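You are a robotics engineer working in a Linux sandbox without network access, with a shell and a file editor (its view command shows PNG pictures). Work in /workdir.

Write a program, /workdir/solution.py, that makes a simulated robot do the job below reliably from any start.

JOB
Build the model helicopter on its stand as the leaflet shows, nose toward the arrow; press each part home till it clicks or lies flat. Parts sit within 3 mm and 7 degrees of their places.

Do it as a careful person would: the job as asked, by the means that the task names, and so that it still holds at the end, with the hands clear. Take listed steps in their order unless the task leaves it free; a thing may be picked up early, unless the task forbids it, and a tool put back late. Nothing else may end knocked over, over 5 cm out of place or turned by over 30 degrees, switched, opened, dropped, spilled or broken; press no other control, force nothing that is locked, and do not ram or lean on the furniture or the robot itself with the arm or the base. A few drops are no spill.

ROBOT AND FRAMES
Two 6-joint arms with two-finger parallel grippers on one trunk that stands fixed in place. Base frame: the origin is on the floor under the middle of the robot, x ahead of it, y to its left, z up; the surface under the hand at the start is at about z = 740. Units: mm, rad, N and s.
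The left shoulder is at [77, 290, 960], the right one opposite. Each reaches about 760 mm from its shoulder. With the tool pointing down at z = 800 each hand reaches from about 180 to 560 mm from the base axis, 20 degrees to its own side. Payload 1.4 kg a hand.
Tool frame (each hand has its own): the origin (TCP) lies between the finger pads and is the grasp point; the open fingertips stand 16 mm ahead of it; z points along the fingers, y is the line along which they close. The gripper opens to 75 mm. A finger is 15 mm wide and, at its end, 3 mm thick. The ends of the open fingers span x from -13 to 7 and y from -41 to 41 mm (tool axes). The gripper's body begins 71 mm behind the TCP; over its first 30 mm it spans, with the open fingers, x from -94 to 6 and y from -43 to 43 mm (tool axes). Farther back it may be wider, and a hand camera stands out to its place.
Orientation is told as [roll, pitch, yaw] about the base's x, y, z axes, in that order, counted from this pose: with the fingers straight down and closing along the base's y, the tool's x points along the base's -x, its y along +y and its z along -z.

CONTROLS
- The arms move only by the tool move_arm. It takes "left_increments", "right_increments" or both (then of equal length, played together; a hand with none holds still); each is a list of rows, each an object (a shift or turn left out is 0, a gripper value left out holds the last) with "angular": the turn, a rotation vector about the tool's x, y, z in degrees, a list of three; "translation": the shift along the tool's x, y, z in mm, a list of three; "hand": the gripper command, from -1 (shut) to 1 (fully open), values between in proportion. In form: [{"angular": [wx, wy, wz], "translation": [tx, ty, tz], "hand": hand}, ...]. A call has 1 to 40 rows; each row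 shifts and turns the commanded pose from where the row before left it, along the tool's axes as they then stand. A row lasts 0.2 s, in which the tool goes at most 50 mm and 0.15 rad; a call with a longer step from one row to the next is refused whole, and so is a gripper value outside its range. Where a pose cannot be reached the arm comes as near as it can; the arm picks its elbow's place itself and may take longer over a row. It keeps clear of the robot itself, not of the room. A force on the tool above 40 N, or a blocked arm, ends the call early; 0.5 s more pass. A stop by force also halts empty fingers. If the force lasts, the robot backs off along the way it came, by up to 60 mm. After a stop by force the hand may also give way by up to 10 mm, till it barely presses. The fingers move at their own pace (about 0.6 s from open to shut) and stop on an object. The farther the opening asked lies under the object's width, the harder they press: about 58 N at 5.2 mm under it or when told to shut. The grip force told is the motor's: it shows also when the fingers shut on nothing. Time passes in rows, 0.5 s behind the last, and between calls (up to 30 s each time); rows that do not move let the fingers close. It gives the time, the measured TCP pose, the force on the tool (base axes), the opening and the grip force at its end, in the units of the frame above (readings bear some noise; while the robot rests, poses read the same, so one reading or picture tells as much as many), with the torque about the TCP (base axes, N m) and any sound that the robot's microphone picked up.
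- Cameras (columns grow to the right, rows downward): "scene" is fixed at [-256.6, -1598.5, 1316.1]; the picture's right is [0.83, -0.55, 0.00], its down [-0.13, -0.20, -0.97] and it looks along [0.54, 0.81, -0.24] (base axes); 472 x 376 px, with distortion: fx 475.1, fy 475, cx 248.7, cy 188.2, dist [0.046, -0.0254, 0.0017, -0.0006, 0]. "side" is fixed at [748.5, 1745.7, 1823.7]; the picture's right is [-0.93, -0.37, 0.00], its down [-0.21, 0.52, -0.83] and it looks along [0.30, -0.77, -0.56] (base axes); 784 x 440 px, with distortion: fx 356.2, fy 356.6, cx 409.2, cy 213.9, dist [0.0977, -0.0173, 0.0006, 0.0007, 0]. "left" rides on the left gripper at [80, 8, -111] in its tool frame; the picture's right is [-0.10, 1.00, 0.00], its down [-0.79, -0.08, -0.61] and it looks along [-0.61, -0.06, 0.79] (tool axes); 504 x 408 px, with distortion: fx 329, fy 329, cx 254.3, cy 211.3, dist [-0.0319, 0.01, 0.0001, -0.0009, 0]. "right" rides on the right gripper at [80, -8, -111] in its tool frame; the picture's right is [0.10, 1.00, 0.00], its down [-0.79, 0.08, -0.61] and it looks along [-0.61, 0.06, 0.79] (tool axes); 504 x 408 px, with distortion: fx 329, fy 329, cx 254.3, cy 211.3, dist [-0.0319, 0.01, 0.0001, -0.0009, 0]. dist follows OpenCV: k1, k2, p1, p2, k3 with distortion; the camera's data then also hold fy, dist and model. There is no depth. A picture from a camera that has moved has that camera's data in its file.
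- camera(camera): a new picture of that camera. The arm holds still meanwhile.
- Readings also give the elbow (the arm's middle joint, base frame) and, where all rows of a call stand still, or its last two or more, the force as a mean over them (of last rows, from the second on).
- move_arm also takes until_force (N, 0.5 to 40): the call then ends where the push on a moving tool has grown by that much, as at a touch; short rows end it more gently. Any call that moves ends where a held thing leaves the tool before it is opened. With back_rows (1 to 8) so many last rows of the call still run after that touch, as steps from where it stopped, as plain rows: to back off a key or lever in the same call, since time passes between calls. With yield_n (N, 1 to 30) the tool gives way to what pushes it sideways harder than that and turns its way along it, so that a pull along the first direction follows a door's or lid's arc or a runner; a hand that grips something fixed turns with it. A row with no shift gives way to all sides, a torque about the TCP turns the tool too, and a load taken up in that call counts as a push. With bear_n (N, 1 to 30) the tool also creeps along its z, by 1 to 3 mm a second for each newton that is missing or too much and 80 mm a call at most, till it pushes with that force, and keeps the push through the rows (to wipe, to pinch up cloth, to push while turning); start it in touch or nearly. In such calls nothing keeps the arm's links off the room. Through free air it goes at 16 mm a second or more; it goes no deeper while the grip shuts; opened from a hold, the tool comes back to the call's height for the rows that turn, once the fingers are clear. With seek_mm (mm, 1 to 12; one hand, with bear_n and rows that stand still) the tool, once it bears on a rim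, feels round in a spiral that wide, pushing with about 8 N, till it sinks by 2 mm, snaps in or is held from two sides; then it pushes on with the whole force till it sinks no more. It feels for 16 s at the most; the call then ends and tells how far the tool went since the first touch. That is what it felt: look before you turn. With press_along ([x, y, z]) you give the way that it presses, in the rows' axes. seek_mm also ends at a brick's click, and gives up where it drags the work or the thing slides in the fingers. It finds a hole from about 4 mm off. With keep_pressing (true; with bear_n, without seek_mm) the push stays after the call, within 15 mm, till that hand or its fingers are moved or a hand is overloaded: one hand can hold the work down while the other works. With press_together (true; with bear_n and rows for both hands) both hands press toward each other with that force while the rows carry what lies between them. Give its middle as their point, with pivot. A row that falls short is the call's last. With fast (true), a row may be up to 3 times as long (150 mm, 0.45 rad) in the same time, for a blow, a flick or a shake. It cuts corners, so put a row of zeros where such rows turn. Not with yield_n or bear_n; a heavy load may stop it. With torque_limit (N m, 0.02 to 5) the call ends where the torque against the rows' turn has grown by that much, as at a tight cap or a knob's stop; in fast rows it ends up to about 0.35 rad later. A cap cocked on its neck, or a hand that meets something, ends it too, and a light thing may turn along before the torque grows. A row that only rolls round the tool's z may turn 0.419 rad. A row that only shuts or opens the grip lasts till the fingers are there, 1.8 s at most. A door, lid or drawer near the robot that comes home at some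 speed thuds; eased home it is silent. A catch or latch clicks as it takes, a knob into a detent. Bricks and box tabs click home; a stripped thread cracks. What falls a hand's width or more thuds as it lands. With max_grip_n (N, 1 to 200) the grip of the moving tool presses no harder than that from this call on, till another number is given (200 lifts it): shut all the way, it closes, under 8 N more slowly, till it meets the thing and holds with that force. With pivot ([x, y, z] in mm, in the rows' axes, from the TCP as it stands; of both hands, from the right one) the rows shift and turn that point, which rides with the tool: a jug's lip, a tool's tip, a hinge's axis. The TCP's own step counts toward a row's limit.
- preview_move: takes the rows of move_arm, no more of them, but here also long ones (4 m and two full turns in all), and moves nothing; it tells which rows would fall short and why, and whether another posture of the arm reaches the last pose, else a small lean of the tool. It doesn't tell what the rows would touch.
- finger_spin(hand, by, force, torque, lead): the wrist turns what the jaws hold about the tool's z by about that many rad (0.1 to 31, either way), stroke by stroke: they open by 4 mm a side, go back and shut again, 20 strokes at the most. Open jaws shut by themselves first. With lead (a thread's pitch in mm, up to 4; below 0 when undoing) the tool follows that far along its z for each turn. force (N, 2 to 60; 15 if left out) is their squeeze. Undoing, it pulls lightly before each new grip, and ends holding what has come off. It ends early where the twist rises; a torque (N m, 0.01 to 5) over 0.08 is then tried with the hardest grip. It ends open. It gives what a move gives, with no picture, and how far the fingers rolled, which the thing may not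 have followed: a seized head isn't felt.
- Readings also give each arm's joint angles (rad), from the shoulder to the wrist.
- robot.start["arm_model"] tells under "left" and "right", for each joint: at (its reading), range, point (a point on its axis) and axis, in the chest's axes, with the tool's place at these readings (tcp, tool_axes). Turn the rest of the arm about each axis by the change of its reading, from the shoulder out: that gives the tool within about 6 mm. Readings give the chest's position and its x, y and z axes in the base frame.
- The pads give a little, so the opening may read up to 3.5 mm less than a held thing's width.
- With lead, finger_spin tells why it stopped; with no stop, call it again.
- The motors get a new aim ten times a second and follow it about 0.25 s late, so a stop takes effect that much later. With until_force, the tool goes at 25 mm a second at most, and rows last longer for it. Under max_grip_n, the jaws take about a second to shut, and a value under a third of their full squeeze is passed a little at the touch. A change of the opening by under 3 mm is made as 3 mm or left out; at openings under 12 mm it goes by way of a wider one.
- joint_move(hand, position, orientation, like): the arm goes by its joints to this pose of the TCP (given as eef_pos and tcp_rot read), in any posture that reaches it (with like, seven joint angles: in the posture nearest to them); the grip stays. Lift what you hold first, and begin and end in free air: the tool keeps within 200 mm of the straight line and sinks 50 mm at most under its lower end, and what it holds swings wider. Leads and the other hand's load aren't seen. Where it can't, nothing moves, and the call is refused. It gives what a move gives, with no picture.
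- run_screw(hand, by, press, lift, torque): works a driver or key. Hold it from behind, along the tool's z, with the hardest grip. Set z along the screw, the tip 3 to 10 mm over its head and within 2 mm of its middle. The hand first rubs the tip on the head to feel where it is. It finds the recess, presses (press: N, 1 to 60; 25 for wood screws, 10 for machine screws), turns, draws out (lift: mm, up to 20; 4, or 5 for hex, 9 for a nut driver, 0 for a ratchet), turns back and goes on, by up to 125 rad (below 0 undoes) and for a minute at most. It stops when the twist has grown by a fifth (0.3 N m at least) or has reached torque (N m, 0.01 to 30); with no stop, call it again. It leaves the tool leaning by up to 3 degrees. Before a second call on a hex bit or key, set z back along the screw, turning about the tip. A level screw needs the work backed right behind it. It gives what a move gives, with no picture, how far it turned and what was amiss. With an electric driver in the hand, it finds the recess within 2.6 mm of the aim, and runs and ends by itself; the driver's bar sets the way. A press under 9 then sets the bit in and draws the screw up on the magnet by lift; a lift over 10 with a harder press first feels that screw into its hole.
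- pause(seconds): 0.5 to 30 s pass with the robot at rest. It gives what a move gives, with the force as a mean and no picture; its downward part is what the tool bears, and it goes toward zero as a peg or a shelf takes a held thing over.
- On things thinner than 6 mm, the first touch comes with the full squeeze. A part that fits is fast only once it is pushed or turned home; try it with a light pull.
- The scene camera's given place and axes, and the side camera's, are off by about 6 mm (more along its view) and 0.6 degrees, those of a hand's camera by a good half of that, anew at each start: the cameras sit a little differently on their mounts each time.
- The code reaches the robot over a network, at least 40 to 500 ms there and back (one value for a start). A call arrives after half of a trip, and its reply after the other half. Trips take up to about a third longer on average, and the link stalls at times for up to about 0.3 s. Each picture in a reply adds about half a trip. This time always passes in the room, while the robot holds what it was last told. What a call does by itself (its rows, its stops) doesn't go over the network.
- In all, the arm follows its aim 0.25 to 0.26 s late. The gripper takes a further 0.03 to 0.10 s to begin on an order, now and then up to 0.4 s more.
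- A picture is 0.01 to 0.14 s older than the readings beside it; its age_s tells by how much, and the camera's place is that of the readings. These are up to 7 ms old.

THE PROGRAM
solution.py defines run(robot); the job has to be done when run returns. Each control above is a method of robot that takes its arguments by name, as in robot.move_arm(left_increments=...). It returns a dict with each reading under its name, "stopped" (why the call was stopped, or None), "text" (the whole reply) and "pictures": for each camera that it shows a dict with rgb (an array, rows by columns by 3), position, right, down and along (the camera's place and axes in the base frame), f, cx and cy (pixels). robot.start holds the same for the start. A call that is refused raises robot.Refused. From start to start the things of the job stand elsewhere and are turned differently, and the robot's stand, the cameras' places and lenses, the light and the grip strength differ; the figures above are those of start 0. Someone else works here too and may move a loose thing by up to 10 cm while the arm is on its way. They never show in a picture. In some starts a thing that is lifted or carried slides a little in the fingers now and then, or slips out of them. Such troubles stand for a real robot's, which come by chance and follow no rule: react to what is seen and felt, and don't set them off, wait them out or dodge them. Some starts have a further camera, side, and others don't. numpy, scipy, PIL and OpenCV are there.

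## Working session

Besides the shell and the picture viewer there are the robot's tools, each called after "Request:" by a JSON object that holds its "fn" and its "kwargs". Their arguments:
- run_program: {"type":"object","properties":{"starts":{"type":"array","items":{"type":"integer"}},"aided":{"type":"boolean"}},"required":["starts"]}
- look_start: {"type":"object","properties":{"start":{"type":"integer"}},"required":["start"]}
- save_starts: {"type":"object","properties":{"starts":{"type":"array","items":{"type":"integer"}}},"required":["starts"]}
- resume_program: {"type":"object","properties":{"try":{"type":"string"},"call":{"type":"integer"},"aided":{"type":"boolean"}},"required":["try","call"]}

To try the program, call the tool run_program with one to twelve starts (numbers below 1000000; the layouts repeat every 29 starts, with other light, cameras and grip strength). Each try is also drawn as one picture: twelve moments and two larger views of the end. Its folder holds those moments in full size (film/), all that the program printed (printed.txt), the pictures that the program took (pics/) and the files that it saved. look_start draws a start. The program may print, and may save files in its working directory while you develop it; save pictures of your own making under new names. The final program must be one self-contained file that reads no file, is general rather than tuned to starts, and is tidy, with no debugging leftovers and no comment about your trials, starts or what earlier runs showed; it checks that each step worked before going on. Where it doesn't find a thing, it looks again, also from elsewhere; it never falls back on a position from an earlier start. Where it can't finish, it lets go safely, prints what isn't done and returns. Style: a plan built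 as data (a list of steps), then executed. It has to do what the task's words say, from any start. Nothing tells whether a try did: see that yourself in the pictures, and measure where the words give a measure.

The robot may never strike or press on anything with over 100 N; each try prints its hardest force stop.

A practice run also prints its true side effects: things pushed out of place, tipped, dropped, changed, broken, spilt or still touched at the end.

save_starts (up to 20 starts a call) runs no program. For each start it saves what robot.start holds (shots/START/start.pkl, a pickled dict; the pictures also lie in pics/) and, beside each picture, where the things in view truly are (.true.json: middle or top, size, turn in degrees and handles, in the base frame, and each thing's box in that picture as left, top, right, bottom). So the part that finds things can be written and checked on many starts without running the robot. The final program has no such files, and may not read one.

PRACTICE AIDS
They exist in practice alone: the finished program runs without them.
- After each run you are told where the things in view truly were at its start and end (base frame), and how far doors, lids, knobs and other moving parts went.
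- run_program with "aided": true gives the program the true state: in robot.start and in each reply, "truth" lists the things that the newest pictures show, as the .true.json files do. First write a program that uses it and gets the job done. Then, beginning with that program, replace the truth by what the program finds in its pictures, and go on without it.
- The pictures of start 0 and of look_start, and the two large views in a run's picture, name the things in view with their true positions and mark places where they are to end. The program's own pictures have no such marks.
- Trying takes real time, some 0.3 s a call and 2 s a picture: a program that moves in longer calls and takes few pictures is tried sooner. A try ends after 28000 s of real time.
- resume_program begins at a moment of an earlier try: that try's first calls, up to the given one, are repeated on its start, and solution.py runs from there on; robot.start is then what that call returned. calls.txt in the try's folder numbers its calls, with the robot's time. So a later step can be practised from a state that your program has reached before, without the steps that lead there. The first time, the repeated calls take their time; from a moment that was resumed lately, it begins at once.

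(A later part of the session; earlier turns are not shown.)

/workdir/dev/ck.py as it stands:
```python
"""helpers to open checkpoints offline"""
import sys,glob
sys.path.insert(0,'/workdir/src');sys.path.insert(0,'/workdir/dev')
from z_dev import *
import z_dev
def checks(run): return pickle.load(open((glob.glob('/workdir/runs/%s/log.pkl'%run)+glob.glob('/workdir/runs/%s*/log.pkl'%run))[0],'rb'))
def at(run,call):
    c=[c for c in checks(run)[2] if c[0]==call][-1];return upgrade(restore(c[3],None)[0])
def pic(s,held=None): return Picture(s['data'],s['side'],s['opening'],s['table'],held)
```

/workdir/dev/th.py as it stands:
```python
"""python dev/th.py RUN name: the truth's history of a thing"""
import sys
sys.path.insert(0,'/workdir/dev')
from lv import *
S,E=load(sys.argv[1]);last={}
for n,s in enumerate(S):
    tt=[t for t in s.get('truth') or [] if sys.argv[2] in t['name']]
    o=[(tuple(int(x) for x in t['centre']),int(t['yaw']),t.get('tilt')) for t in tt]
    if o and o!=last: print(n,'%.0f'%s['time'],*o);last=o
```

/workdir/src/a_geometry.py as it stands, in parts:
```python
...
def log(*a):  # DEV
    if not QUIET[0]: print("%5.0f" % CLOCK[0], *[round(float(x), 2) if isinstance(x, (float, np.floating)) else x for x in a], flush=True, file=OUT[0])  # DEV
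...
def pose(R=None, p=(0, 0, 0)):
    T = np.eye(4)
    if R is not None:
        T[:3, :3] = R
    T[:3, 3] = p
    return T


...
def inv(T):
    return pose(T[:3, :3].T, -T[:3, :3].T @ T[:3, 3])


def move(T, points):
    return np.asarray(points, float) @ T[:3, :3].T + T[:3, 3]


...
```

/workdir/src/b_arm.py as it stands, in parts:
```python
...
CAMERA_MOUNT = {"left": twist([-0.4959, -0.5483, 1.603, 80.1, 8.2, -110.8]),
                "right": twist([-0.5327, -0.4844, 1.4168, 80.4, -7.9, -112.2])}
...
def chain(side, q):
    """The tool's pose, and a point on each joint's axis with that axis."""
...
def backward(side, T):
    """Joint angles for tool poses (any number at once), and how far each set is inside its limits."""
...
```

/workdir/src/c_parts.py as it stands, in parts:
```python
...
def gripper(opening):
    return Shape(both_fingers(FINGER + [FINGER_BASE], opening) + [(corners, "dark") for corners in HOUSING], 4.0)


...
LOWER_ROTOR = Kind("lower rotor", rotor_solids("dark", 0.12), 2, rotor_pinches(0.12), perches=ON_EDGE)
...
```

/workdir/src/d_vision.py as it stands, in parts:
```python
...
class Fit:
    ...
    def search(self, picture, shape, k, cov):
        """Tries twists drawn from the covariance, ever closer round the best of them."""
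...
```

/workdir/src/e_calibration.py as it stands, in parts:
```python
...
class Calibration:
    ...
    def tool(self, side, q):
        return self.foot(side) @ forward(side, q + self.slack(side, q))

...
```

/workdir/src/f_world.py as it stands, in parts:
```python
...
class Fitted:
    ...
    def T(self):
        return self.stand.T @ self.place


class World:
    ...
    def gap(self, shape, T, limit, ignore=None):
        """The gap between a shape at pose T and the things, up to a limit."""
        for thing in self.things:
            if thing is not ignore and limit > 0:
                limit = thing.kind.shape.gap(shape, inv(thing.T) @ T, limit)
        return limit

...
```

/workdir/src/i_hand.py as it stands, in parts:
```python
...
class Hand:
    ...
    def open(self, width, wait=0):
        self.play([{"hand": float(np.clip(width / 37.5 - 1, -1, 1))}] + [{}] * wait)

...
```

```bash
cd /workdir; export OMP_NUM_THREADS=1; python - <<'E'
import sys;sys.path.insert(0,'dev')
from ck import *
S=checks('038_start46')[0]
for n in range(115,132):
    s=S[n];T=s['truth'];T=T.get('things',[]) if isinstance(T,dict) else T
    print(n,s['time'],s['side'],np.round(s['data']['position']),[(t['name'],t['yaw'],np.round(t['centre'])) for t in T if 'rotor' in t['name'] and 'spacer' not in t['name']])
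E
python dev/lv.py 038_start46 123-128 c=3 raw
```

```text
115 1432.6 left [ 470.   74. 1008.] [('lower rotor', -137.0, array([419.,  38., 851.])), ('upper rotor', -98.0, array([ 715., -198.,  747.]))]
116 1452.5 right [ 299. -256.  900.] [('lower rotor', -137.0, array([419.,  38., 851.])), ('upper rotor', -98.0, array([ 715., -198.,  747.]))]
117 1455.0 right [ 304. -255.  878.] [('lower rotor', -137.0, array([419.,  38., 851.])), ('upper rotor', -98.0, array([ 715., -198.,  747.]))]
118 1470.3 right [ 307. -267.  847.] [('lower rotor', -137.0, array([419.,  38., 851.])), ('upper rotor', -98.0, array([ 715., -198.,  747.]))]
119 1479.3 right [ 347.  -65. 1054.] [('lower rotor', -137.0, array([419.,  38., 851.])), ('upper rotor', -98.0, array([ 715., -198.,  747.]))]
120 1481.7 right [ 344.  -42. 1020.] [('lower rotor', -137.0, array([419.,  38., 851.])), ('upper rotor', -98.0, array([ 715., -198.,  747.]))]
121 1519.3 right [346. -39. 999.] [('lower rotor', -137.0, array([419.,  38., 851.])), ('upper rotor', -98.0, array([ 715., -198.,  747.]))]
122 1532.8 right [ 532. -291.  910.] [('lower rotor', -137.0, array([419.,  38., 851.])), ('upper rotor', -98.0, array([ 715., -198.,  747.]))]
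123 1535.8 right [ 535. -292.  856.] [('lower rotor', -137.0, array([419.,  38., 851.])), ('upper rotor', -98.0, array([ 715., -198.,  747.]))]
124 1548.4 right [ 587. -305.  829.] [('lower rotor', -137.0, array([419.,  38., 851.])), ('upper rotor', -100.0, array([ 718., -199.,  750.]))]
125 1559.7 right [ 211. -259.  874.] [('lower rotor', -137.0, array([419.,  38., 851.])), ('upper rotor', -149.0, array([ 381., -290.,  801.]))]
126 1564.8 right [ 222. -252.  840.] [('lower rotor', -137.0, array([419.,  38., 851.])), ('upper rotor', -146.0, array([ 394., -275.,  768.]))]
127 1580.1 right [ 195. -206.  850.] [('lower rotor', -155.0, array([419.,  39., 851.])), ('upper rotor', -141.0, array([ 393., -273.,  747.]))]
128 1589.0 right [ 342. -303.  936.] [('lower rotor', -155.0, array([419.,  39., 851.])), ('upper rotor', -141.0, array([ 393., -273.,  747.]))]
129 1591.6 right [ 345. -303.  917.] [('lower rotor', -155.0, array([419.,  39., 851.])), ('upper rotor', -141.0, array([ 393., -273.,  747.]))]
130 1605.2 right [ 345. -303.  885.] [('lower rotor', -155.0, array([419.,  39., 851.])), ('upper rotor', -142.0, array([ 393., -272.,  747.]))]
131 1615.0 right [ 394.   62. 1088.] [('lower rotor', -155.0, array([419.,  39., 851.])), ('upper rotor', 134.0, array([444.,  22., 949.]))]
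```

View /workdir/v/a.png

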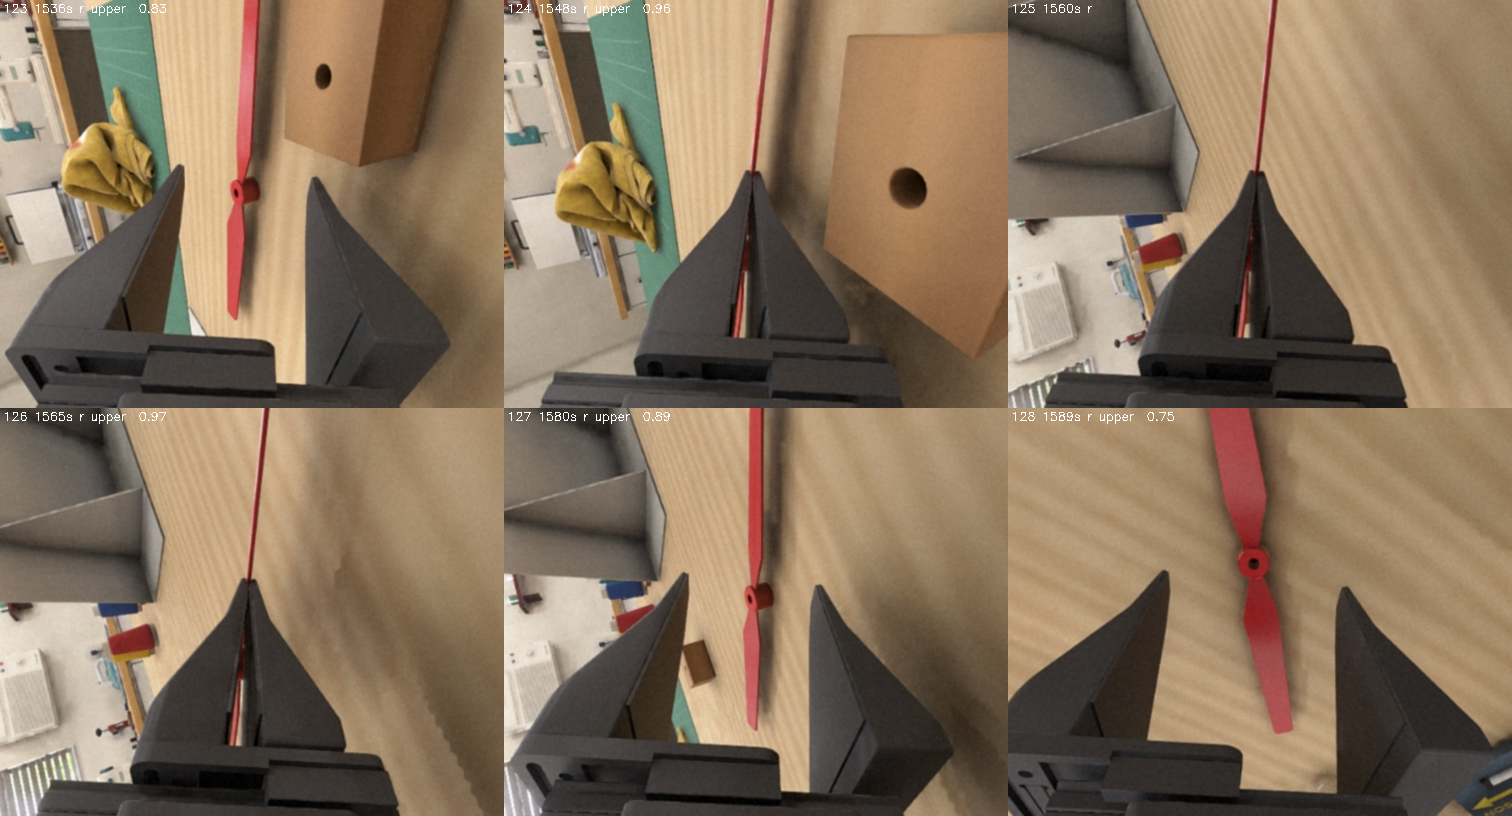

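```bash
cd /workdir; export OMP_NUM_THREADS=1; python - <<'E'
import sys;sys.path.insert(0,'dev')
from ck import *
S=checks('038_start46')[0];b=at('038_start46',769);h=b.hands['right']
rot=[p for p in b.world.fitted if p.kind is LOWER_ROTOR][0]
tips=move(rot.T,[(134,6,10.7),(-134,-6,10.7),(100,6,10.7)]);print(tips)
for n in (125,126,127,128):
    d=S[n]['data'];axes=Rotation.from_matrix(np.array([d['right'],d['down'],d['along']]).T).as_matrix()
    q=backward('right',pose(axes,d['position'])@inv(CAMERA_MOUNT['right']))[0]
    T=b.cal.tool('right',q);_,pts,ax=chain('right',q)
    print(n,np.round(q,2).tolist(),T[:3,3],'gap',rot.kind.shape.gap(gripper(10),inv(rot.T)@T,200),'tip in tool',move(inv(T),tips[0]));print(pts[2:5])
E
awk '$1>=1674 && $1<=1720' runs/038_start46/log.txt | cut -c1-150; python dev/th.py 038_start46 flybar | tail -4
```

```text
[[309.9 -46.2 854.7]
 [504.5 138.5 854.7]
 [335.6 -23.9 854.7]]
125 [0.56, 0.52, 2.33, 0.33, 2.62, 0.08] [ 326.5 -295.7  812.6] gap 33.99422269355952 tip in tool [-115.4   78.8 -211.7]
[[ 188.8 -218.7 1188.5]
 [ 295.7 -151.2  970.3]
 [ 292.8 -153.   896.3]]
126 [0.59, 0.68, 2.29, 0.18, 2.64, 0.02] [ 339.5 -283.6  779.5] gap 22.36996554004793 tip in tool [-110.    40.6 -221.7]
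[[ 214.8 -196.9 1165.3]
 [ 298.7 -141.   934.1]
 [ 298.2 -141.3  860.1]]
127 [0.78, 0.71, 2.16, 0.59, 2.61, 0.38] [ 312.7 -236.8  790.5] gap 11.447175441158985 tip in tool [-107.8   23.8 -168.1]
[[ 196.5 -166.  1160.9]
 [ 286.   -78.2  942. ]
 [ 269.8  -94.2  871.6]]
128 [0.15, 0.72, 1.58, 1.01, 1.61, -0.29] [ 389.1 -263.6  812.5] gap 166.31555465998866 tip in tool [-12.9 230.6 -44.4]
[[ 251.4 -271.5 1159. ]
 [ 471.4 -238.8 1040. ]
 [ 458.7 -240.7  967.2]]
 1674 CHECK 822
 1674 == flybar r+14w14
 1681    held q 0.41 0.42 142 [ 0.9 -0.4  0.1 -0.5  0.2  1.4]
 1681    model [-0.   0.   0.2 -1.2 -1.3  0. ] q 0.6 554
 1681    locate main shaft [-0.1  0.2 -0.  -0.1  0.3 -0. ] q 0.5 86
 1694 land [ 0.1 -0.  -0.1] [-0.1  0.1  3.2] h 4.0 F [2.2 2.4 3.2]
 1694 low [ 0.1 -0.  -0.1] [-0.1  0.1  3.2] h 4.0 F [2.2 2.4 3.2]
 1696 slide [-0.1  0.1  0.1] [-0.6  0.2  1.8] h 3.21 F [-1.2 -1.1  5.7]
 1699 press 8 [-0.2  0.1  0. ] [-0.2 -0.4  1.6] h 3.27 F [-0.8 -0.5  6.7]
 1702    > heard: snap
 1702 press 13 [-0.3  0.1  0.2] [-1.4 -0.8 -0.6] h 2.66 F [ 0.6 -0.1 13.1]
 1704 relaxed [ 0.1 -0.1  0.2] [ 0.3 -0.6  2.5] h 2.71 F [ 0.4 -0.   0.9]
 1709    model [-0.   0.   0.4 -1.7 -1.  -0. ] q 0.57 484
 1709    locate flybar [-1.2 -0.4 -4.1  0.5 -0.   2.1] q 0.87 195
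 1709 RESULT flybar [-1.2 -0.4 -4.1  0.5 -0.   2.1] q 0.57 0.87
0 10 ((540, -121, 749), -37, 0)
137 1679 ((429, 16, 949), -20, 1)
138 1681 ((419, 39, 923), -21, 0)
139 1709 ((419, 38, 900), -21, 0)
```

```bash
cd /workdir; export OMP_NUM_THREADS=1; python dev/lv.py 038_start46 136-139 c=2 z=1.6; grep -A1 "== flybar .*w1[0-9]:*$" runs/03[148]_*/log.txt | grep -c held; for f in runs/03[48]_*/log.txt; do awk '/== flybar/{on=1} /== [a-eg-z]|== fr/{on=0} on&&/held q/{h=$0} on&&/RESULT flybar/{print FILENAME, h, $0}' $f; done | cut -c6-220 | tr -s ' '
```

```text
52
034_start1/log.txt 1816 held q 0.73 0.78 153 [-0.9 0. -0.6 0.4 0.2 -2.1] 1841 RESULT flybar [ 0.8 -0.4 0.4 0.4 0.1 -0.6] q 0.75 0.84
034_start29/log.txt 1500 held q 0.79 0.8 160 [-0.7 -1.8 -0.3 0.8 -0.1 -0.9] 1530 RESULT flybar [-0.5 0.8 -1. -0.1 0.1 0.8] q 0.59 0.78
034_start31/log.txt 1915 held q 0.72 0.73 178 [ 0.2 -0.8 -0.2 -0.6 0. 1.3] 1953 RESULT flybar [-0.7 0.2 0.2 -1.1 0.2 1.7] q 0.60 0.82
034_start41/log.txt 2446 held q 0.68 0.73 148 [-0.8 0.3 -0.2 0.2 0.1 -1.1] 2474 RESULT flybar [-0.2 1.1 -1. -0.7 0.1 1. ] q 0.59 0.75
034_start51/log.txt 2009 held q 0.72 0.71 177 [ 0.3 -0.5 0.2 -0.1 0.2 0.3] 2038 RESULT flybar [ 1.4 -0.3 -0.5 -0.3 0.2 0.5] q 0.63 0.78
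034_start56/log.txt 2664 held q 0.76 0.78 138 [-0.4 -0. -0.9 0.1 -0.1 -0.6] 2687 RESULT flybar [-0.7 -0.8 0.5 -0.2 -0.2 0.2] q 0.69 0.78
038_start34/log.txt 1792 held q 0.74 0.76 154 [ 0. -2.4 -0. 1.6 -0. -2. ] 1817 RESULT flybar [ 0.1 -1.6 -0.5 -0.1 -0.3 -0.9] q 0.73 0.91
038_start35/log.txt 1631 held q 0.82 0.82 151 [-0. 0.5 -0.2 0.3 -0. -1.1] 1656 RESULT flybar [ 0. 0.4 0.2 -0.5 -0. 0.1] q 0.72 0.83
038_start40/log.txt 1918 held q 0.74 0.7 153 [-0.1 0.2 -0.7 0.3 0.1 -1.2] 1948 RESULT flybar [ 0.1 -0.8 0.4 -0.2 0.3 -0.4] q 0.70 0.83
038_start41/log.txt 1927 held q 0.68 0.69 150 [-0.9 0.2 0.2 0.4 0.1 -1.6] 1954 RESULT flybar [-0.7 -0.2 -0.7 -0.5 -0.4 0.8] q 0.64 0.76
038_start46/log.txt 1681 held q 0.41 0.42 142 [ 0.9 -0.4 0.1 -0.5 0.2 1.4] 1709 RESULT flybar [-1.2 -0.4 -4.1 0.5 -0. 2.1] q 0.57 0.87
038_start48/log.txt 1756 held q 0.78 0.79 158 [-0. -2.5 -0.3 1.9 0. -1.9] 1783 RESULT flybar [ 0.3 -0.2 0.2 -0.3 -0.1 1.6] q 0.67 0.86
038_start51/log.txt 1915 held q 0.81 0.82 139 [-0.2 -0.5 0.1 -0.2 -0. 0.2] 1943 RESULT flybar [ 1.2 0.6 -0.1 -1.3 -0.5 1.9] q 0.69 0.80
038_start52/log.txt 1685 held q 0.69 0.69 156 [-0.3 -1.8 0.6 1.4 -0.1 -1.4] 1716 RESULT flybar [ 1.3 -0.5 0.3 -0.3 -0. 0.8] q 0.71 0.84
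038_start57/log.txt 1616 held q 0.73 0.75 150 [ 0.4 0.4 -0. 0.3 -0.1 -1.1] 1640 RESULT flybar [-0.5 0.2 -0.2 0. -0. 0.7] q 0.71 0.85
```

View /workdir/v/a.png

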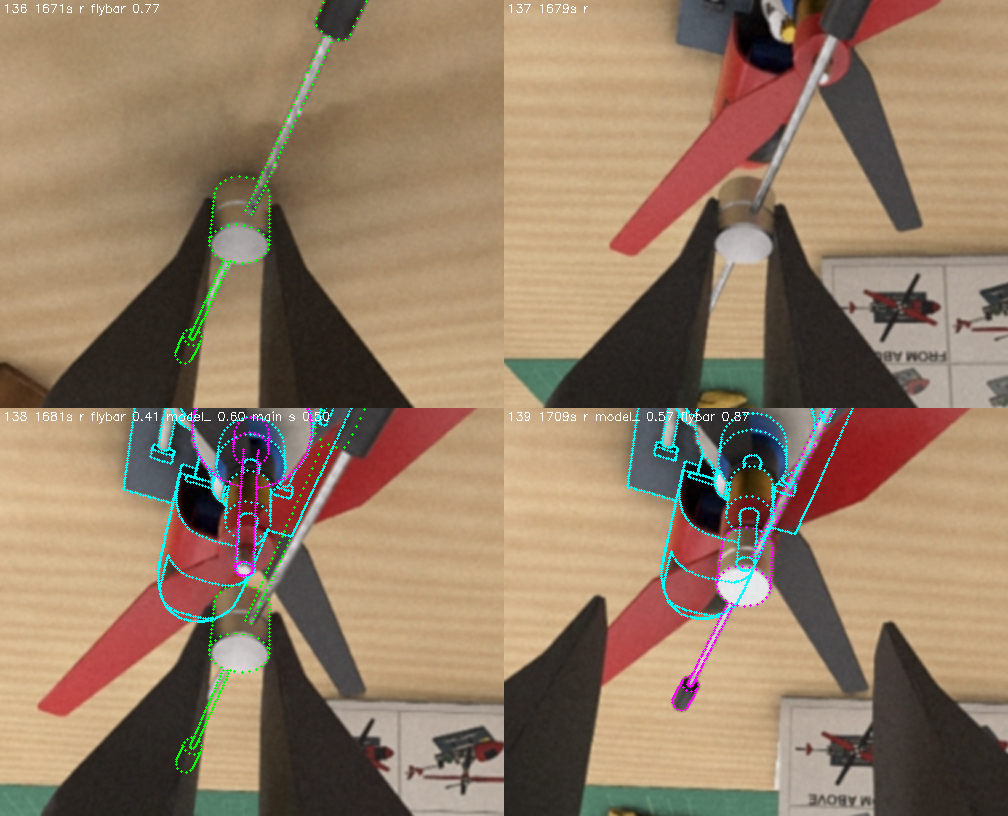

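```bash
cd /workdir; cat > dev/hq.py <<'E'
import glob,re,collections,sys
D=collections.defaultdict(list)
for f in sorted(sum((glob.glob('/workdir/runs/%s*/log.txt'%p) for p in sys.argv[1:]),[])):
    for l in open(f):
        if l[6:8]=='==': m=re.match(r'== ([a-z ]+?) ((?:[lr][+-]|PUSH)\S*)',l[6:]);k=m and m[1]
        m=re.search(r'held q (\S+) (\S+)',l)
        if m and k: D[k].append(max(float(m[1]),float(m[2])))
for k in sorted(D):
    v=sorted(D[k]);print(k,len(v),v[:6],v[len(v)//2],v[-1])
E
python dev/hq.py 038; for s in 40 51 41 52 57 35 48 34 46; do python dev/sm.py 038_start$s | grep -E "####|\{|SLID|L[6-9]|L1[0-9]|P3[25]|P28" | sed 's/{route cost[^}]*}//g' | grep -E "####|\{|SLID|L[6-9]|L1[0-9]|P3[25]|P28" | cut -c1-260; done
```

```text
battery 16 [0.8, 0.81, 0.82, 0.86, 0.87, 0.88] 0.9 0.95
canopy 15 [0.57, 0.58, 0.6, 0.63, 0.64, 0.65] 0.67 0.78
flybar 13 [0.42, 0.69, 0.69, 0.74, 0.75, 0.76] 0.79 0.89
frame 15 [0.66, 0.66, 0.67, 0.67, 0.67, 0.69] 0.7 0.8
landing gear 13 [0.65, 0.65, 0.67, 0.68, 0.68, 0.69] 0.69 0.78
lower rotor 20 [0.68, 0.68, 0.69, 0.75, 0.78, 0.8] 0.84 0.98
main shaft 18 [0.33, 0.35, 0.4, 0.42, 0.43, 0.44] 0.57 0.73
motor 34 [0.45, 0.52, 0.57, 0.61, 0.62, 0.65] 0.77 0.91
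receiver 17 [0.56, 0.7, 0.73, 0.75, 0.76, 0.76] 0.8 0.88
spacer 10 [0.48, 0.54, 0.6, 0.63, 0.64, 0.75] 0.75 0.84
swashplate 13 [0.75, 0.77, 0.83, 0.87, 0.87, 0.88] 0.88 0.95
tail boom 26 [0.27, 0.42, 0.59, 0.6, 0.61, 0.67] 0.7 0.92
upper rotor 17 [0.64, 0.64, 0.65, 0.67, 0.75, 0.75] 0.85 0.98
##### 038_start40
212/73 landing gear l+0w29: |9 L1 s3 SNAP P18 h1.6 {drag [26.8 -8.7 -0.1] [-6.6 0.7 2]} {drag [23.7 -9.5 0.1] [-6.1 -2.1 2.7]} {drag [16.5 -8.5 0.2] [-7.3 -0.1 2.9]} {drag [11.1 -7.1 0.3] [-10.9 3.2 2.2]} {drag [-1.7 -2.6 0.5] [-9.2 3.1 2.7]} SLID(0.74 0.73 41
675/276 receiver r-5w21: |5 L8 s2 SNAP P18 h-0.4 R[0.1 -0.5 0.1 0.8 0.3 1.9] q 0.74 0.79
995/420 canopy l+10w47: |11 s1 P32 h-0.6
1197/513 tail boom l+43/t42w4 r+10w15 r+10w15: {not there} {find tail boom 0.65 0.11 0.15 0.12 0.13 0.10 0.07 [365.7 -263 748.8]}
##### 038_start51
302/123 landing gear l+0w29: |6 L6 s2 SNAP P18 h0.6 {drag [33.8 -0.9 0.1] [-9 2.4 2.4]} {drag [31.7 -1.3 -0.1] [-10.6 -1 2.4]} {drag [10.1 -2.9 0.4] [-9.1 -0.9 2.2]} {drag [-1.3 -2.8 0.9] [-11.8 0.8 1.9]} SLID(0.68 0.68 441 [-0.3 -0.5 -0.1 0 -0.1 -0]) R[-0.3 -
399/168 frame l+19w12: |6 L14
459/196 frame l+19w12: SLID(0.26 0.67 945 [-1.8 2.8 -5.4 -1.6 -0.2 -1.6])
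740/342 receiver r-15w15: |2 SNAP P13 h0.4 POP R[-0.1 1.6 1 -1.9 2.8 1.8] q 0.69 0.71 {refit}
778/363 receiver l+8w21 l+10w21: {wide 0.58 0.75} q0.69
818/381 receiver l+10w21: |4 L11
862/405 receiver l+10w21: |4 L8 s-0 SNAP P13 h-2.1 R[-0.3 -0.2 -0.8 -1.4 0.3 1.9] q 0.73 0.83
986/472 battery l+0w23: |6 L10 s1 P8 h0.5 R[0.1 0.3 -0.1 -0.4 0.4 1.5] q 0.68 0.96
1354/654 tail boom l+14w15: |7 L14
1413/681 tail boom l+14w15: |7 L8 s1 SNAP P18 h-1.2 {> stopped in row 3 (left hand): the held thing left the tool} R[-0.3 0.3 0 -2 0 2.1] q 0.65 0.75
##### 038_start41
773/372 battery l+0w22: |4 L14
819/397 battery l+0w22: |9 L1 s5 P32 h3.9 R[-0.8 -1.1 0.1 2.9 0.3 5.6] q 0.57 0.90 {refit}
901/437 battery l+0w23: |6 L14
954/463 battery l+0w23: |8 L5 s3 P28 h2.1 R[0.3 0.1 -0.1 -2.2 -0.6 2.9] q 0.59 0.81
1095/532 main shaft l-64w4: |19 s3 P32 h2.1
1157/565 main shaft l-64w4: |26 L1 s4 SNAP P28 h2.5 R[0.3 -0.2 0 0.1 -0.1 -0.2] q 0.67 0.58
1206/595 canopy l+0w46 l+0w46: {not there} {find canopy 0.14 0.34 0.11 0.07 0.05 0.05 0.03 0.02 0.05 0.08 0.08 [528.7 338.1 740]}
##### 038_start52
328/137 motor r+45w18 r-45w18: {not there} {find None None} {find motor 0.10 0.07 0.17 0.08 [538.7 -470 740]} {find motor 0.10 0.07 0.17 0.16 0.08 0.08 0.05 0.09 [538.7 -470 740]} {search motor} {find motor 0.54 0.27 0.20 0.16 0.21 0.11 0.17 0.06 0.06 0.19 0.1
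544/240 motor r-45w17: SLID(0.48 0.76 112 [-0.4 -6.2 -0.1 -1 0 -3])
1057/497 tail boom r+10w15: |10 L14
##### 038_start57
239/106 landing gear l-5w29: |6 L14 SNAP P13 h0.8 R[0.2 -0.2 -0.3 0.3 0 0.7] q 0.72 0.78
696/348 receiver l-9w21: |6 L9 s2 SNAP P13 h0.5 R[0.1 -0.6 -0.6 0.8 -0.3 2.3] q 0.69 0.71
897/455 main shaft l-59w5: |18 s2 SNAP P28 h-1.4 R[0 -0.1 0 0.1 0.2 -0] q 0.73 0.59
##### 038_start35
196/77 lower rotor l+53/t51s31w0 l+14w17 l+14w17: SLID(0.2 0.92 17 [-0.7 13.4 -1.8 -9.1 -3 -23.3])
1029/533 tail boom l+15w15: |9 L11 s2 SNAP P18 h0.1 R[0.2 0.6 0.4 -2.3 0 2.6] q 0.76 0.85
1261/666 lower rotor l+14w16: |50 s3 P28 h-1.1 R[-1.1 0.4 2.3 -2 -0.1 2] q 0.71 0.79
##### 038_start48
195/77 landing gear r+20w29: {stand moved} |9 L2 s11 L1 s6 SNAP P18 h0.1 {stand moved} R[0 0 0 1.2 0.1 1.5] q 0.75 0.78
274/117 frame l+29w12: {stand moved}
564/276 motor r+45w18 r-45w18: {not there} {find motor 0.28 0.44 0.01 0.01 [290.4 -55.5 749.1]}
729/360 receiver r-4w21: |6 L14
778/387 receiver r-4w21: |7 L6 s2 SNAP P13 h0.4 R[-0.1 0.2 0.5 -0.8 -0.5 1.9] q 0.71 0.86
937/470 main shaft r+0w4 r+45w5 r-59w5: {not there} {find main shaft 0.32 0.14 0.02 0.10 0.07 0.08 0.05 [325.2 -12.9 770.3]}
1208/616 tail boom r-4w15: |9 L14
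1295/666 swashplate r-29w24 r-29w24: {wide 0.78 0.95} q0.89
##### 038_start34
842/405 main shaft r+0w5 r+0w5 r+50w5 r-54w5: {not there} {find main shaft 0.29 0.05 0.10 0.05 0.08 0.06 0.05 0.06 0.06 [278.9 -206.4 770.3]} q0.36
1129/560 tail boom r+25w15: |10 L14
1189/587 tail boom r+25w15: |10 L7
1219/604 tail boom r+25w15: |10 L6 s3 SNAP P18 h1.1 R[-0.4 0.1 0.2 -0.6 -0.2 0.6] q 0.65 0.82
1453/733 lower rotor l+67/t63s24w0 r+19w17 r+19w17: {> left hand OOR: row 7 (row 7: the arm would meet the robot's body; short by 11.0 mm and 0}
1578/802 spacer r-19w14 r-19w14: {not there} {find spacer 0.38 0.42 0.23 0.09 0.20 [324.2 -150.3 757.5]}
1588/805 spacer: {TROUBLE no way was found to bring the spacer to its place} {search spacer} {find spacer 0.63 0.45 0.26 0.30 0.22 0.22 0.30 0.28 [323.5 -152.5 740]}
##### 038_start46
232/98 frame l+14w13 l+14w13: {wide 0.45 0.81} {> stopped in row 3 (left hand): the arm was blocked} q0.8
269/117 frame l+14w12: SLID(0.36 0.78 959 [-1.4 0.3 -4.1 -0.2 -0.4 -0.3]) |1 s1 SNAP P18 h-0.2 R[0.4 -0.1 -0.1 -0.1 -0.2 0.5] q 0.79 0.80
429/198 motor l-46/t-12w17: |11 L2 s7 L14
491/229 motor l-46/t-13w17: {stand moved} |14 L1 s9 {> stopped in row 7 (left hand): the arm was blocked (hand on something outside)} P35 h142.1 {> left hand OOR: row 10 (row 10: joint 4 at its end (1 is at the shoulder); short by 9.0 m}
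572/269 motor l+0w18 l+0w18: q0.7 {> stopped in row 5 (left hand): the held thing left the tool} {DROPPED} {find motor 0.28 0.11 0.13 0.19 [445.7 247.8 740]} {find motor 0.36 0.04 0.09 0.05 0.13 0.12 [446 247.4 740]}
780/369 battery l+9w23: |5 L9 s-0 P8 h-0.5 R[-0.3 -0.1 -0.4 0.3 0.2 1] q 0.72 0.92
1043/494 tail boom r-5w15: |10 L9 s2 SNAP P18 h0.6 R[-1.8 0.5 -0.1 -0.7 -1.2 1.5] q 0.76 0.65
```

```bash
cd /workdir; awk '$1>=429 && $1<=575' runs/038_start46/log.txt | cut -c1-190 | grep -v " leg " ; awk '$1>=232 && $1<=270' runs/038_start46/log.txt | cut -c1-190
```

```text
  429 CHECK 198
  429 == motor l-46/t-12w17
  438    held q 0.48 0.57 113 [ 1.5  1.7  0.9 -3.3  0.   1.8]
  438    model [ 0.1 -0.1 -0.6  1.5  1.2  0.2] q 0.75 974
  438    locate frame [-0.   0.   0.  -0.1 -0.1  0.2] q 0.77 543
  449 land [0.2 0.5 0. ] [-0.8 -0.4 10.1] h 10.66 F [-2.6  0.6  2.4]
  453 low [ 0.1 -0.2 -0.1] [-1.7 -0.6  7.7] h 8.39 F [3.2 0.1 2.7]
  456 low [ 0.4 -0.5 -0.2] [-0.8  0.7  5.1] h 6.66 F [-1.  -0.4  6.3]
  457 slide [ 0.6 -0.5 -0.2] [-0.7  0.8  4.8] h 6.62 F [-1.4  0.5  7.2]
  491 CHECK 229
  491 == motor l-46/t-13w17
  497    held q 0.48 0.52 107 [ 1.2 -1.8  0.9 -1.2 -0.2  1.9]
  497    model [ 0.1 -0.1 -2.7  3.2 -1.8  0.2] q 0.77 995
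  497 stand moved
  497    locate frame [-0.1  0.1 -0.  -0.1 -0.1  0.2] q 0.81 569
  506 land [-0.  0. -0.] [-0.2 -0.4 13. ] h 13.72 F [-2.   1.2  2.8]
  511 low [ 0.3  0.5 -0.1] [-0.2  1.3  8.9] h 9.65 F [0.4 1.6 3.1]
  514 slide [ 0.5  0.6 -0.1] [-0.7  2.7  6.9] h 8.57 F [-0.9  0.2  6.8]
  517 press 8 [ 0.8  0.6 -0.2] [-0.8  2.5  6.2] h 8.22 F [2.2 0.1 8.1]
  519 press 13 [1.  0.5 0. ] [-0.2  3.7  4.3] h 7.52 F [-0.4  0.1 13. ]
  522 press 18 [ 1.3  0.5 -0.1] [-0.9  3.8  3. ] h 7.27 F [-0.1 -0.9 17.1]
  524 press 23 [ 1.   0.  -0.2] [-0.2  4.2 -0.9] h 4.77 F [ 2.  -1.1 22.5]
  527 press 28 [ 1.4 -0.6 -0. ] [-0.3  4.3 -4.6] h 2.15 F [ 1.7 -0.9 27.2]
  529 press 32 [ 1.8 -0.7 -0.1] [ 0.1  5.5 -8.3] h -0.56 F [-0.2 -1.7 30.9]
  531    > stopped in row 7 (left hand): the arm was blocked (hand on something outside)
  531 press 35 [1.5 0.8 0.7] [0.3 0.9 0.3] h 8.71 F [ 1.4 -1.6 33.6]
  537 relaxed [-14.4  22.   10.1] [ 48.9 -14.4 142.1] h 142.14 F [-0.6 -0.3 -0.5]
  540    > left hand OOR: row 10 (row 10: joint 4 at its end (1 is at the shoulder); short by 9.0 mm and 0.035 rad)
  549 CHECK 255
  549 == motor l-45/t-14w17 l+0w18 l+0w18
  558    held q 0.45 0.42 111 [ 0.9 -0.9 -0.2 -0.1 -0.2 -1.9]
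  568 set down [-0.7  0.2 -5. ] None [-0.4 -0.  -0.1]
  572 CHECK 269
  572 == motor l+0w18 l+0w18
  232    model [ 0.1  0.1 -0.1  0.2  0.2  0.4] q 0.74 1114
  232    locate landing gear [ 0.2 -0.1 -0.2  0.5  0.   0.9] q 0.79 576
  232 RESULT landing gear [ 0.2 -0.1 -0.2  0.5  0.   0.9] q 0.74 0.79
  232 CHECK 98
  232 == frame l+14w13 l+14w13
  243 wide 0.45 0.81
  249    > stopped in row 3 (left hand): the arm was blocked
  266 down [ 1.5 -0.3  2.1] None [ 3.7 -0.4 -0.6]
  267 shut [ 0.2  0.2 -1.4] width 12.5 13.8 [-1.3  0.3 -0.1]
  267 grip [ 0.2  0.1 -0.2  1.6  0.1 -0.7] q 0.8 957 [np.float64(0.8), np.float64(0.8)]
  269 CHECK 117
  269 == frame l+14w12
```

```bash
cd /workdir; export OMP_NUM_THREADS=1; awk '$1>=385 && $1<=430' runs/038_start46/log.txt | cut -c1-190 | grep -v " leg " ; python dev/lv.py 038_start46 list | grep -i motor | sed -n 1,22p | cut -c1-160; python dev/th.py 038_start46 motor | head -20
```

```text
  387    model [ 0.1 -0.1 -0.5  0.8  1.3  0.2] q 0.78 1621
  387    locate motor [-0.3 -0.8 -0.2  0.3  0.2 -1.1] q 0.83 69
  387 RESULT motor [-0.3 -0.8 -0.   0.3  0.2 -1.1] q 0.78 0.83
  387 CHECK 177
  387 == motor l+45s18w18 l-45w18
  425 down [ 2.1 -1.1  1.9] None [-1.8  0.3  0.1]
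  427 shut [ 1.5 -0.7 -1.2] width 17.5 18 [-1.1  0.3 -0.1]
  427 grip [ 9.4  0.2  9.  -0.4  6.7 -0.1] q 0.48 113 [np.float64(0.48), np.float64(0.56)]
  429 CHECK 198
  429 == motor l-46/t-12w17
9 55 r measure:upper rotor:0.92 measure:lower rotor:0.86 measure:shaft block:0.84 measure:tail boom:0.70 measure:flybar:0.87 measure:motor:0.71 measure:swashpla
10 59 r measure:main shaft:0.56 measure:flybar:0.82 measure:motor:0.75 measure:motor:0.62 measure:spacer:0.80
11 64 r measure:motor:0.73
35 320 l measure:motor:0.64
36 322 l measure:motor:0.62
37 334 l grip:motor:0.68
39 349 l held:motor:0.79 model:model_39:0.77 locate:frame:0.79
40 387 l model:model_42:0.78 locate:motor:0.83
41 403 l measure:motor:0.66
42 407 l measure:motor:0.64
43 427 l grip:motor:0.48
45 438 l held:motor:0.48 model:model_42:0.75 locate:frame:0.77
47 497 l held:motor:0.52 model:model_42:0.77 locate:frame:0.81
49 558 l held:motor:0.45
50 572 l measure:motor:0.75
51 583 l measure:motor:0.65
52 585 l measure:motor:0.60
53 598 l grip:motor:0.70
54 601 l measure:motor:0.65
55 609 l measure:motor:0.68
56 623 l measure:motor:0.67
57 625 l measure:motor:0.62
0 10 ((634, 0, 749), 98, 90) ((436, -168, 749), 131, 90)
37 334 ((634, 0, 749), 98, 90) ((437, -167, 749), 39, 90)
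38 346 ((634, 0, 749), 98, 90) ((451, 50, 859), 80, 1)
39 349 ((634, 0, 749), 98, 90) ((451, 28, 830), 77, 1)
40 387 ((634, 0, 749), 98, 90) ((449, 27, 806), 77, 0)
43 427 ((636, -2, 753), 25, 89) ((449, 27, 806), 77, 0)
44 436 ((396, 67, 857), 61, 13) ((449, 27, 806), 77, 0)
45 438 ((393, 47, 823), 59, 12) ((449, 27, 806), 77, 0)
46 494 ((396, 66, 857), 61, 15) ((447, 30, 806), 75, 0)
47 497 ((394, 47, 822), 58, 15) ((447, 30, 806), 75, 0)
48 556 ((451, 261, 811), 75, 16) ((447, 30, 806), 75, 0)
49 558 ((462, 245, 780), 72, 17) ((447, 30, 806), 75, 0)
50 572 ((464, 239, 757), 74, 0) ((447, 30, 806), 75, 0)
53 598 ((464, 238, 758), 74, 0) ((447, 30, 806), 75, 0)
54 601 ((461, 238, 757), 73, 0) ((447, 30, 806), 75, 0)
58 636 ((462, 238, 758), 74, 0) ((447, 30, 806), 75, 0)
59 642 ((394, 70, 857), -16, 0) ((447, 30, 806), 75, 0)
60 645 ((393, 47, 831), -19, 0) ((447, 30, 806), 75, 0)
61 672 ((392, 47, 806), -19, 0) ((447, 30, 806), 75, 0)
```

```bash
cd /workdir; export OMP_NUM_THREADS=1; python dev/lv.py 038_start46 42 43 45 49 c=2 z=1.6
```

```text
(no output)
```

View /workdir/v/a.png

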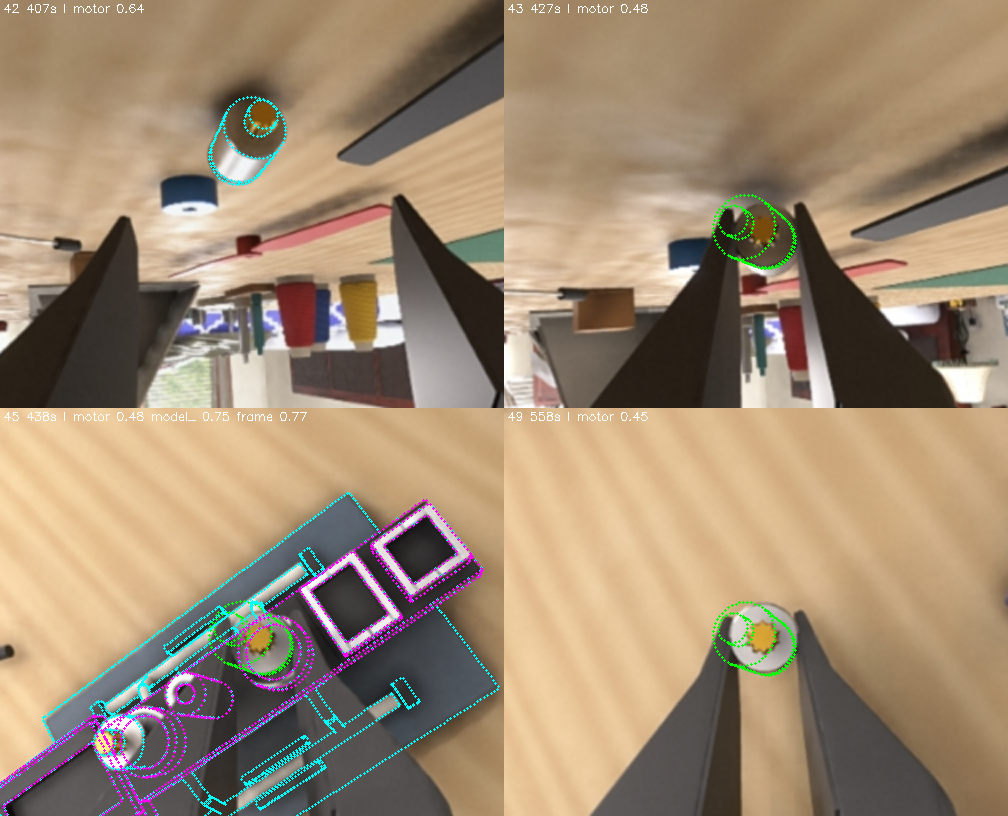

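```bash
cd /workdir; awk '$1>=740 && $1<=780' runs/038_start51/log.txt | cut -c1-190 ; awk '$1>=819 && $1<=880' runs/038_start41/log.txt | cut -c1-150 | grep -v " leg "; awk '$1>=1095 && $1<=1160' runs/038_start41/log.txt | cut -c1-150 | grep -v " leg "
```

```text
  740 CHECK 342
  740 == receiver r-15w15
  750    held q 0.78 0.79 71 [-0.3 -0.5  0.   0.4 -0.  -0.3]
  750    model [ 0.3 -0.2 -0.4 -2.2  0.8  0.1] q 0.72 1911
  750    locate frame [-0.4  0.  -0.2 -0.2 -0.3 -0.1] q 0.65 820
  764 land [-0.2  0.2  0.1] [0.5 0.9 1.2] h 1.92 F [ 0.6 -0.4  3. ]
  769 press 8 [ 0.2  0.2 -0.1] [ 0.2 -1.  -1. ] h 1.04 F [ 0.2 -0.1  8.1]
  772    > heard: snap
  772 press 13 [ 0.3 -0.3 -0. ] [-1.5 -1.8 -3.5] h -0.27 F [-0.6 -0.7 12.8]
  775 relaxed [-0.4  0.2 -0.1] [-0.3  0.4  0.4] h 0.39 F [-1.  -1.  -0.1]
  778    > heard: pop
  778    model [ 0.2 -0.3 -0.7 -1.8 -0.4  0.2] q 0.69 1996
  778    locate receiver [-0.1  1.6  1.  -1.9  2.8  1.8] q 0.71 106
  778 RESULT receiver [-0.1  1.6  1.  -1.9  2.8  1.8] q 0.69 0.71
  778 refit
  778 CHECK 363
  778 == receiver l+8w21 l+10w21
  819 CHECK 397
  819 == battery l+0w22
  832    held q 0.81 0.87 63 [-0.3 -1.8 -0.5  0.4  0.  -1.2]
  832    model [ 0.  -0.  -0.3  1.  -0.2  0.1] q 0.61 666
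  832    locate frame [ 0.1 -0.2 -0.1  0.1 -0.2  0.4] q 0.59 312
  838 land [ 0.1 -0.1 -0. ] [-0.   0.3  8.5] h 9.12 F [ 0.3 -0.5  2.6]
  842 low [ 0.1 -0.2  0.2] [ 0.9 -2.8  4.2] h 5.15 F [ 0.  -0.1  4. ]
  844 slide [-0.1 -0.5  0.1] [ 0.6 -3.5  3.1] h 4.7 F [0.7 0.3 6.2]
  847 press 8 [-0.5 -0.9  0.3] [-0.1 -3.8  2.7] h 4.72 F [-1.2  0.4  8. ]
  849 press 13 [-0.6 -0.9  0.5] [-0.9 -3.   1.5] h 4.77 F [ 0.1 -0.5 13. ]
  851 press 18 [-0.5 -1.   0.4] [-1.1 -3.5  0.5] h 5.1 F [-0.1  0.1 18.3]
  853 press 23 [-0.9 -0.8  0.4] [-3.1 -3.4 -1.8] h 4.01 F [ 1.6  0.  23.2]
  855 press 28 [-1.  -0.8  0.3] [-3.2 -3.6 -3. ] h 3.99 F [ 1.1  0.  28. ]
  857 press 32 [-1.6 -0.7  0.3] [-4.8 -2.9 -8. ] h -0.39 F [-0.2  0.4 30.6]
  862 relaxed [-0.5 -0.5  0.5] [ 1.1 -1.3  3.8] h 3.89 F [ 0.5 -0.1  0.3]
  866    model [ 0.1 -0.  -0.1 -0.6  0.5  0.2] q 0.57 1301
  866    locate battery [-0.8 -1.1  0.1  2.9  0.3  5.6] q 0.9 92
  866 RESULT battery [-0.8 -1.1  0.1  2.9  0.3  5.6] q 0.57 0.90
  866 refit
  866 CHECK 423
  866 == battery l-1w23 l+0w23
 1095 CHECK 532
 1095 == main shaft l-64w4
 1108    held q 0.55 0.62 81 [ 0.5 -1.1  0.7 -0.1 -0.2  2.5]
 1108    model [ 0.1  0.  -0.5  0.6 -0.4  0. ] q 0.79 158
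 1108    locate frame [ 0.1 -0.   0.1  0.3 -0.3  0.1] q 0.88 67
 1117 land [-0.2  0.1  0. ] [-0.1  0.2 18.6] h 18.64 F [1.1 1.  0.2]
 1125 low [-0.2  0.1 -0. ] [0.5 0.5 7.1] h 7.95 F [-1.6  0.3  3.5]
 1128 low [-0.4 -1.4 -0.1] [0.5 3.2 2.8] h 5.03 F [1.1 0.4 8.8]
 1129 low [-0.5 -2.4 -0. ] [0.5 3.7 1.2] h 3.5 F [ 0.6 -0.6  9.1]
 1131 slide [-0.4 -2.8 -0.1] [0.3 3.9 0.7] h 2.61 F [-0.5 -1.1  7.6]
 1133 press 8 [-0.5 -3.1 -0.2] [-0.1  3.1  0.3] h 2.18 F [-0.8 -1.1  7.6]
 1136 press 13 [-0.6 -3.6 -0.1] [-0.2  2.8 -1.7] h 1.33 F [ 2.5  0.7 12.3]
 1138 press 18 [-0.3 -3.9 -0.1] [ 0.1  4.5 -3.6] h 0.88 F [ 0.  -0.7 18.1]
 1141 press 23 [-0.2 -4.3 -0.1] [-0.9  4.7 -5.5] h 0.26 F [ 0.6 -0.1 22.9]
 1143 press 28 [ 0.2 -4.5 -0.2] [-2.4  4.7 -8. ] h -1.17 F [ 0.6 -0.  27.4]
 1146 press 32 [ 0.6 -4.8 -0.2] [ -4.2   5.9 -13.7] h -5.79 F [ 1.1  0.  31.7]
 1152 relaxed [-1.  -3.2  0.3] [0.9 1.9 2.1] h 2.06 F [ 1.4  1.  -0.1]
 1157 CHECK 565
 1157 == main shaft l-64w4
```

```bash
cd /workdir; export OMP_NUM_THREADS=1; awk '$1>=160 && $1<=260' runs/038_start35/log.txt | cut -c1-190; python dev/th.py 038_start35 "lower rotor" | head -12;  python dev/lv.py 038_start35 list | grep -i "lower" | sed -n 3,14p | cut -c1-100
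```

```text
  193 down [-0.  -0.5 -1.1] None [-2.1  0.2  1.1]
  194 shut [-1.8 -0.2 -3.5] width 0.7 1.4 [-0.4  0.3  0.8]
  194 grip [  0.3 -11.9  -1.2   5.3   1.4  25.5] q 0.6 28 [np.float64(0.23), np.float64(0.6)]
  196 CHECK 77
  196 == lower rotor l+53/t51s31w0 l+14w17 l+14w17
  206    held q 0.2 0.92 17 [ -0.7  13.4  -1.8  -9.1  -3.  -23.3]
  206 slid
  206 CHECK 81
  206 == lower rotor l+59/t58s24w0 l+14w17 l+14w17
  222    held q 0.9 0.87 24 [ 0.2 -5.1  0.3  0.1  0.5  3. ]
  231 set down [-1.1 -1.1 -0.6] None [ 0.5 -0.6  0.7]
  235 CHECK 97
  235 == landing gear l+0w29 l+0w29
  258 down [ 0.3 -0.3  0.4] None [-0.7  0.3  0.6]
  260 shut [-0.2 -0.5  0.7] width 29.3 29.6 [0.2 0.  0.2]
  260 grip [ 0.  -0.1 -0.2  0.3 -0.   0.6] q 0.78 446 [np.float64(0.78), np.float64(0.78)]
0 9 ((677, 225, 747), -90, 0)
26 194 ((677, 225, 750), -91, 23)
27 203 ((414, 268, 813), -94, 32)
28 206 ((421, 255, 779), -97, 32)
29 220 ((485, 416, 799), 8, 25)
30 222 ((499, 400, 768), 5, 24)
31 235 ((501, 401, 747), 3, 0)
123 1259 ((502, 400, 747), 3, 0)
124 1265 ((511, 183, 950), -27, 1)
125 1267 ((515, 154, 919), -30, 0)
126 1320 ((514, 154, 851), -27, 0)
138 1458 ((515, 154, 851), -28, 0)
24 183 l measure:lower rotor:0.73
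25 185 l measure:lower rotor:0.82
26 194 l grip:lower rotor:0.60
28 206 l held:lower rotor:0.92
30 222 l held:lower rotor:0.90
31 235 l measure:lower rotor:0.86
121 1246 l measure:lower rotor:0.80
122 1248 l measure:lower rotor:0.81
123 1259 l grip:lower rotor:0.80
125 1267 l held:lower rotor:0.76 model:model_60:0.76 locate:main shaft:0.63
126 1320 l model:model_60:0.71 locate:lower rotor:0.79
```

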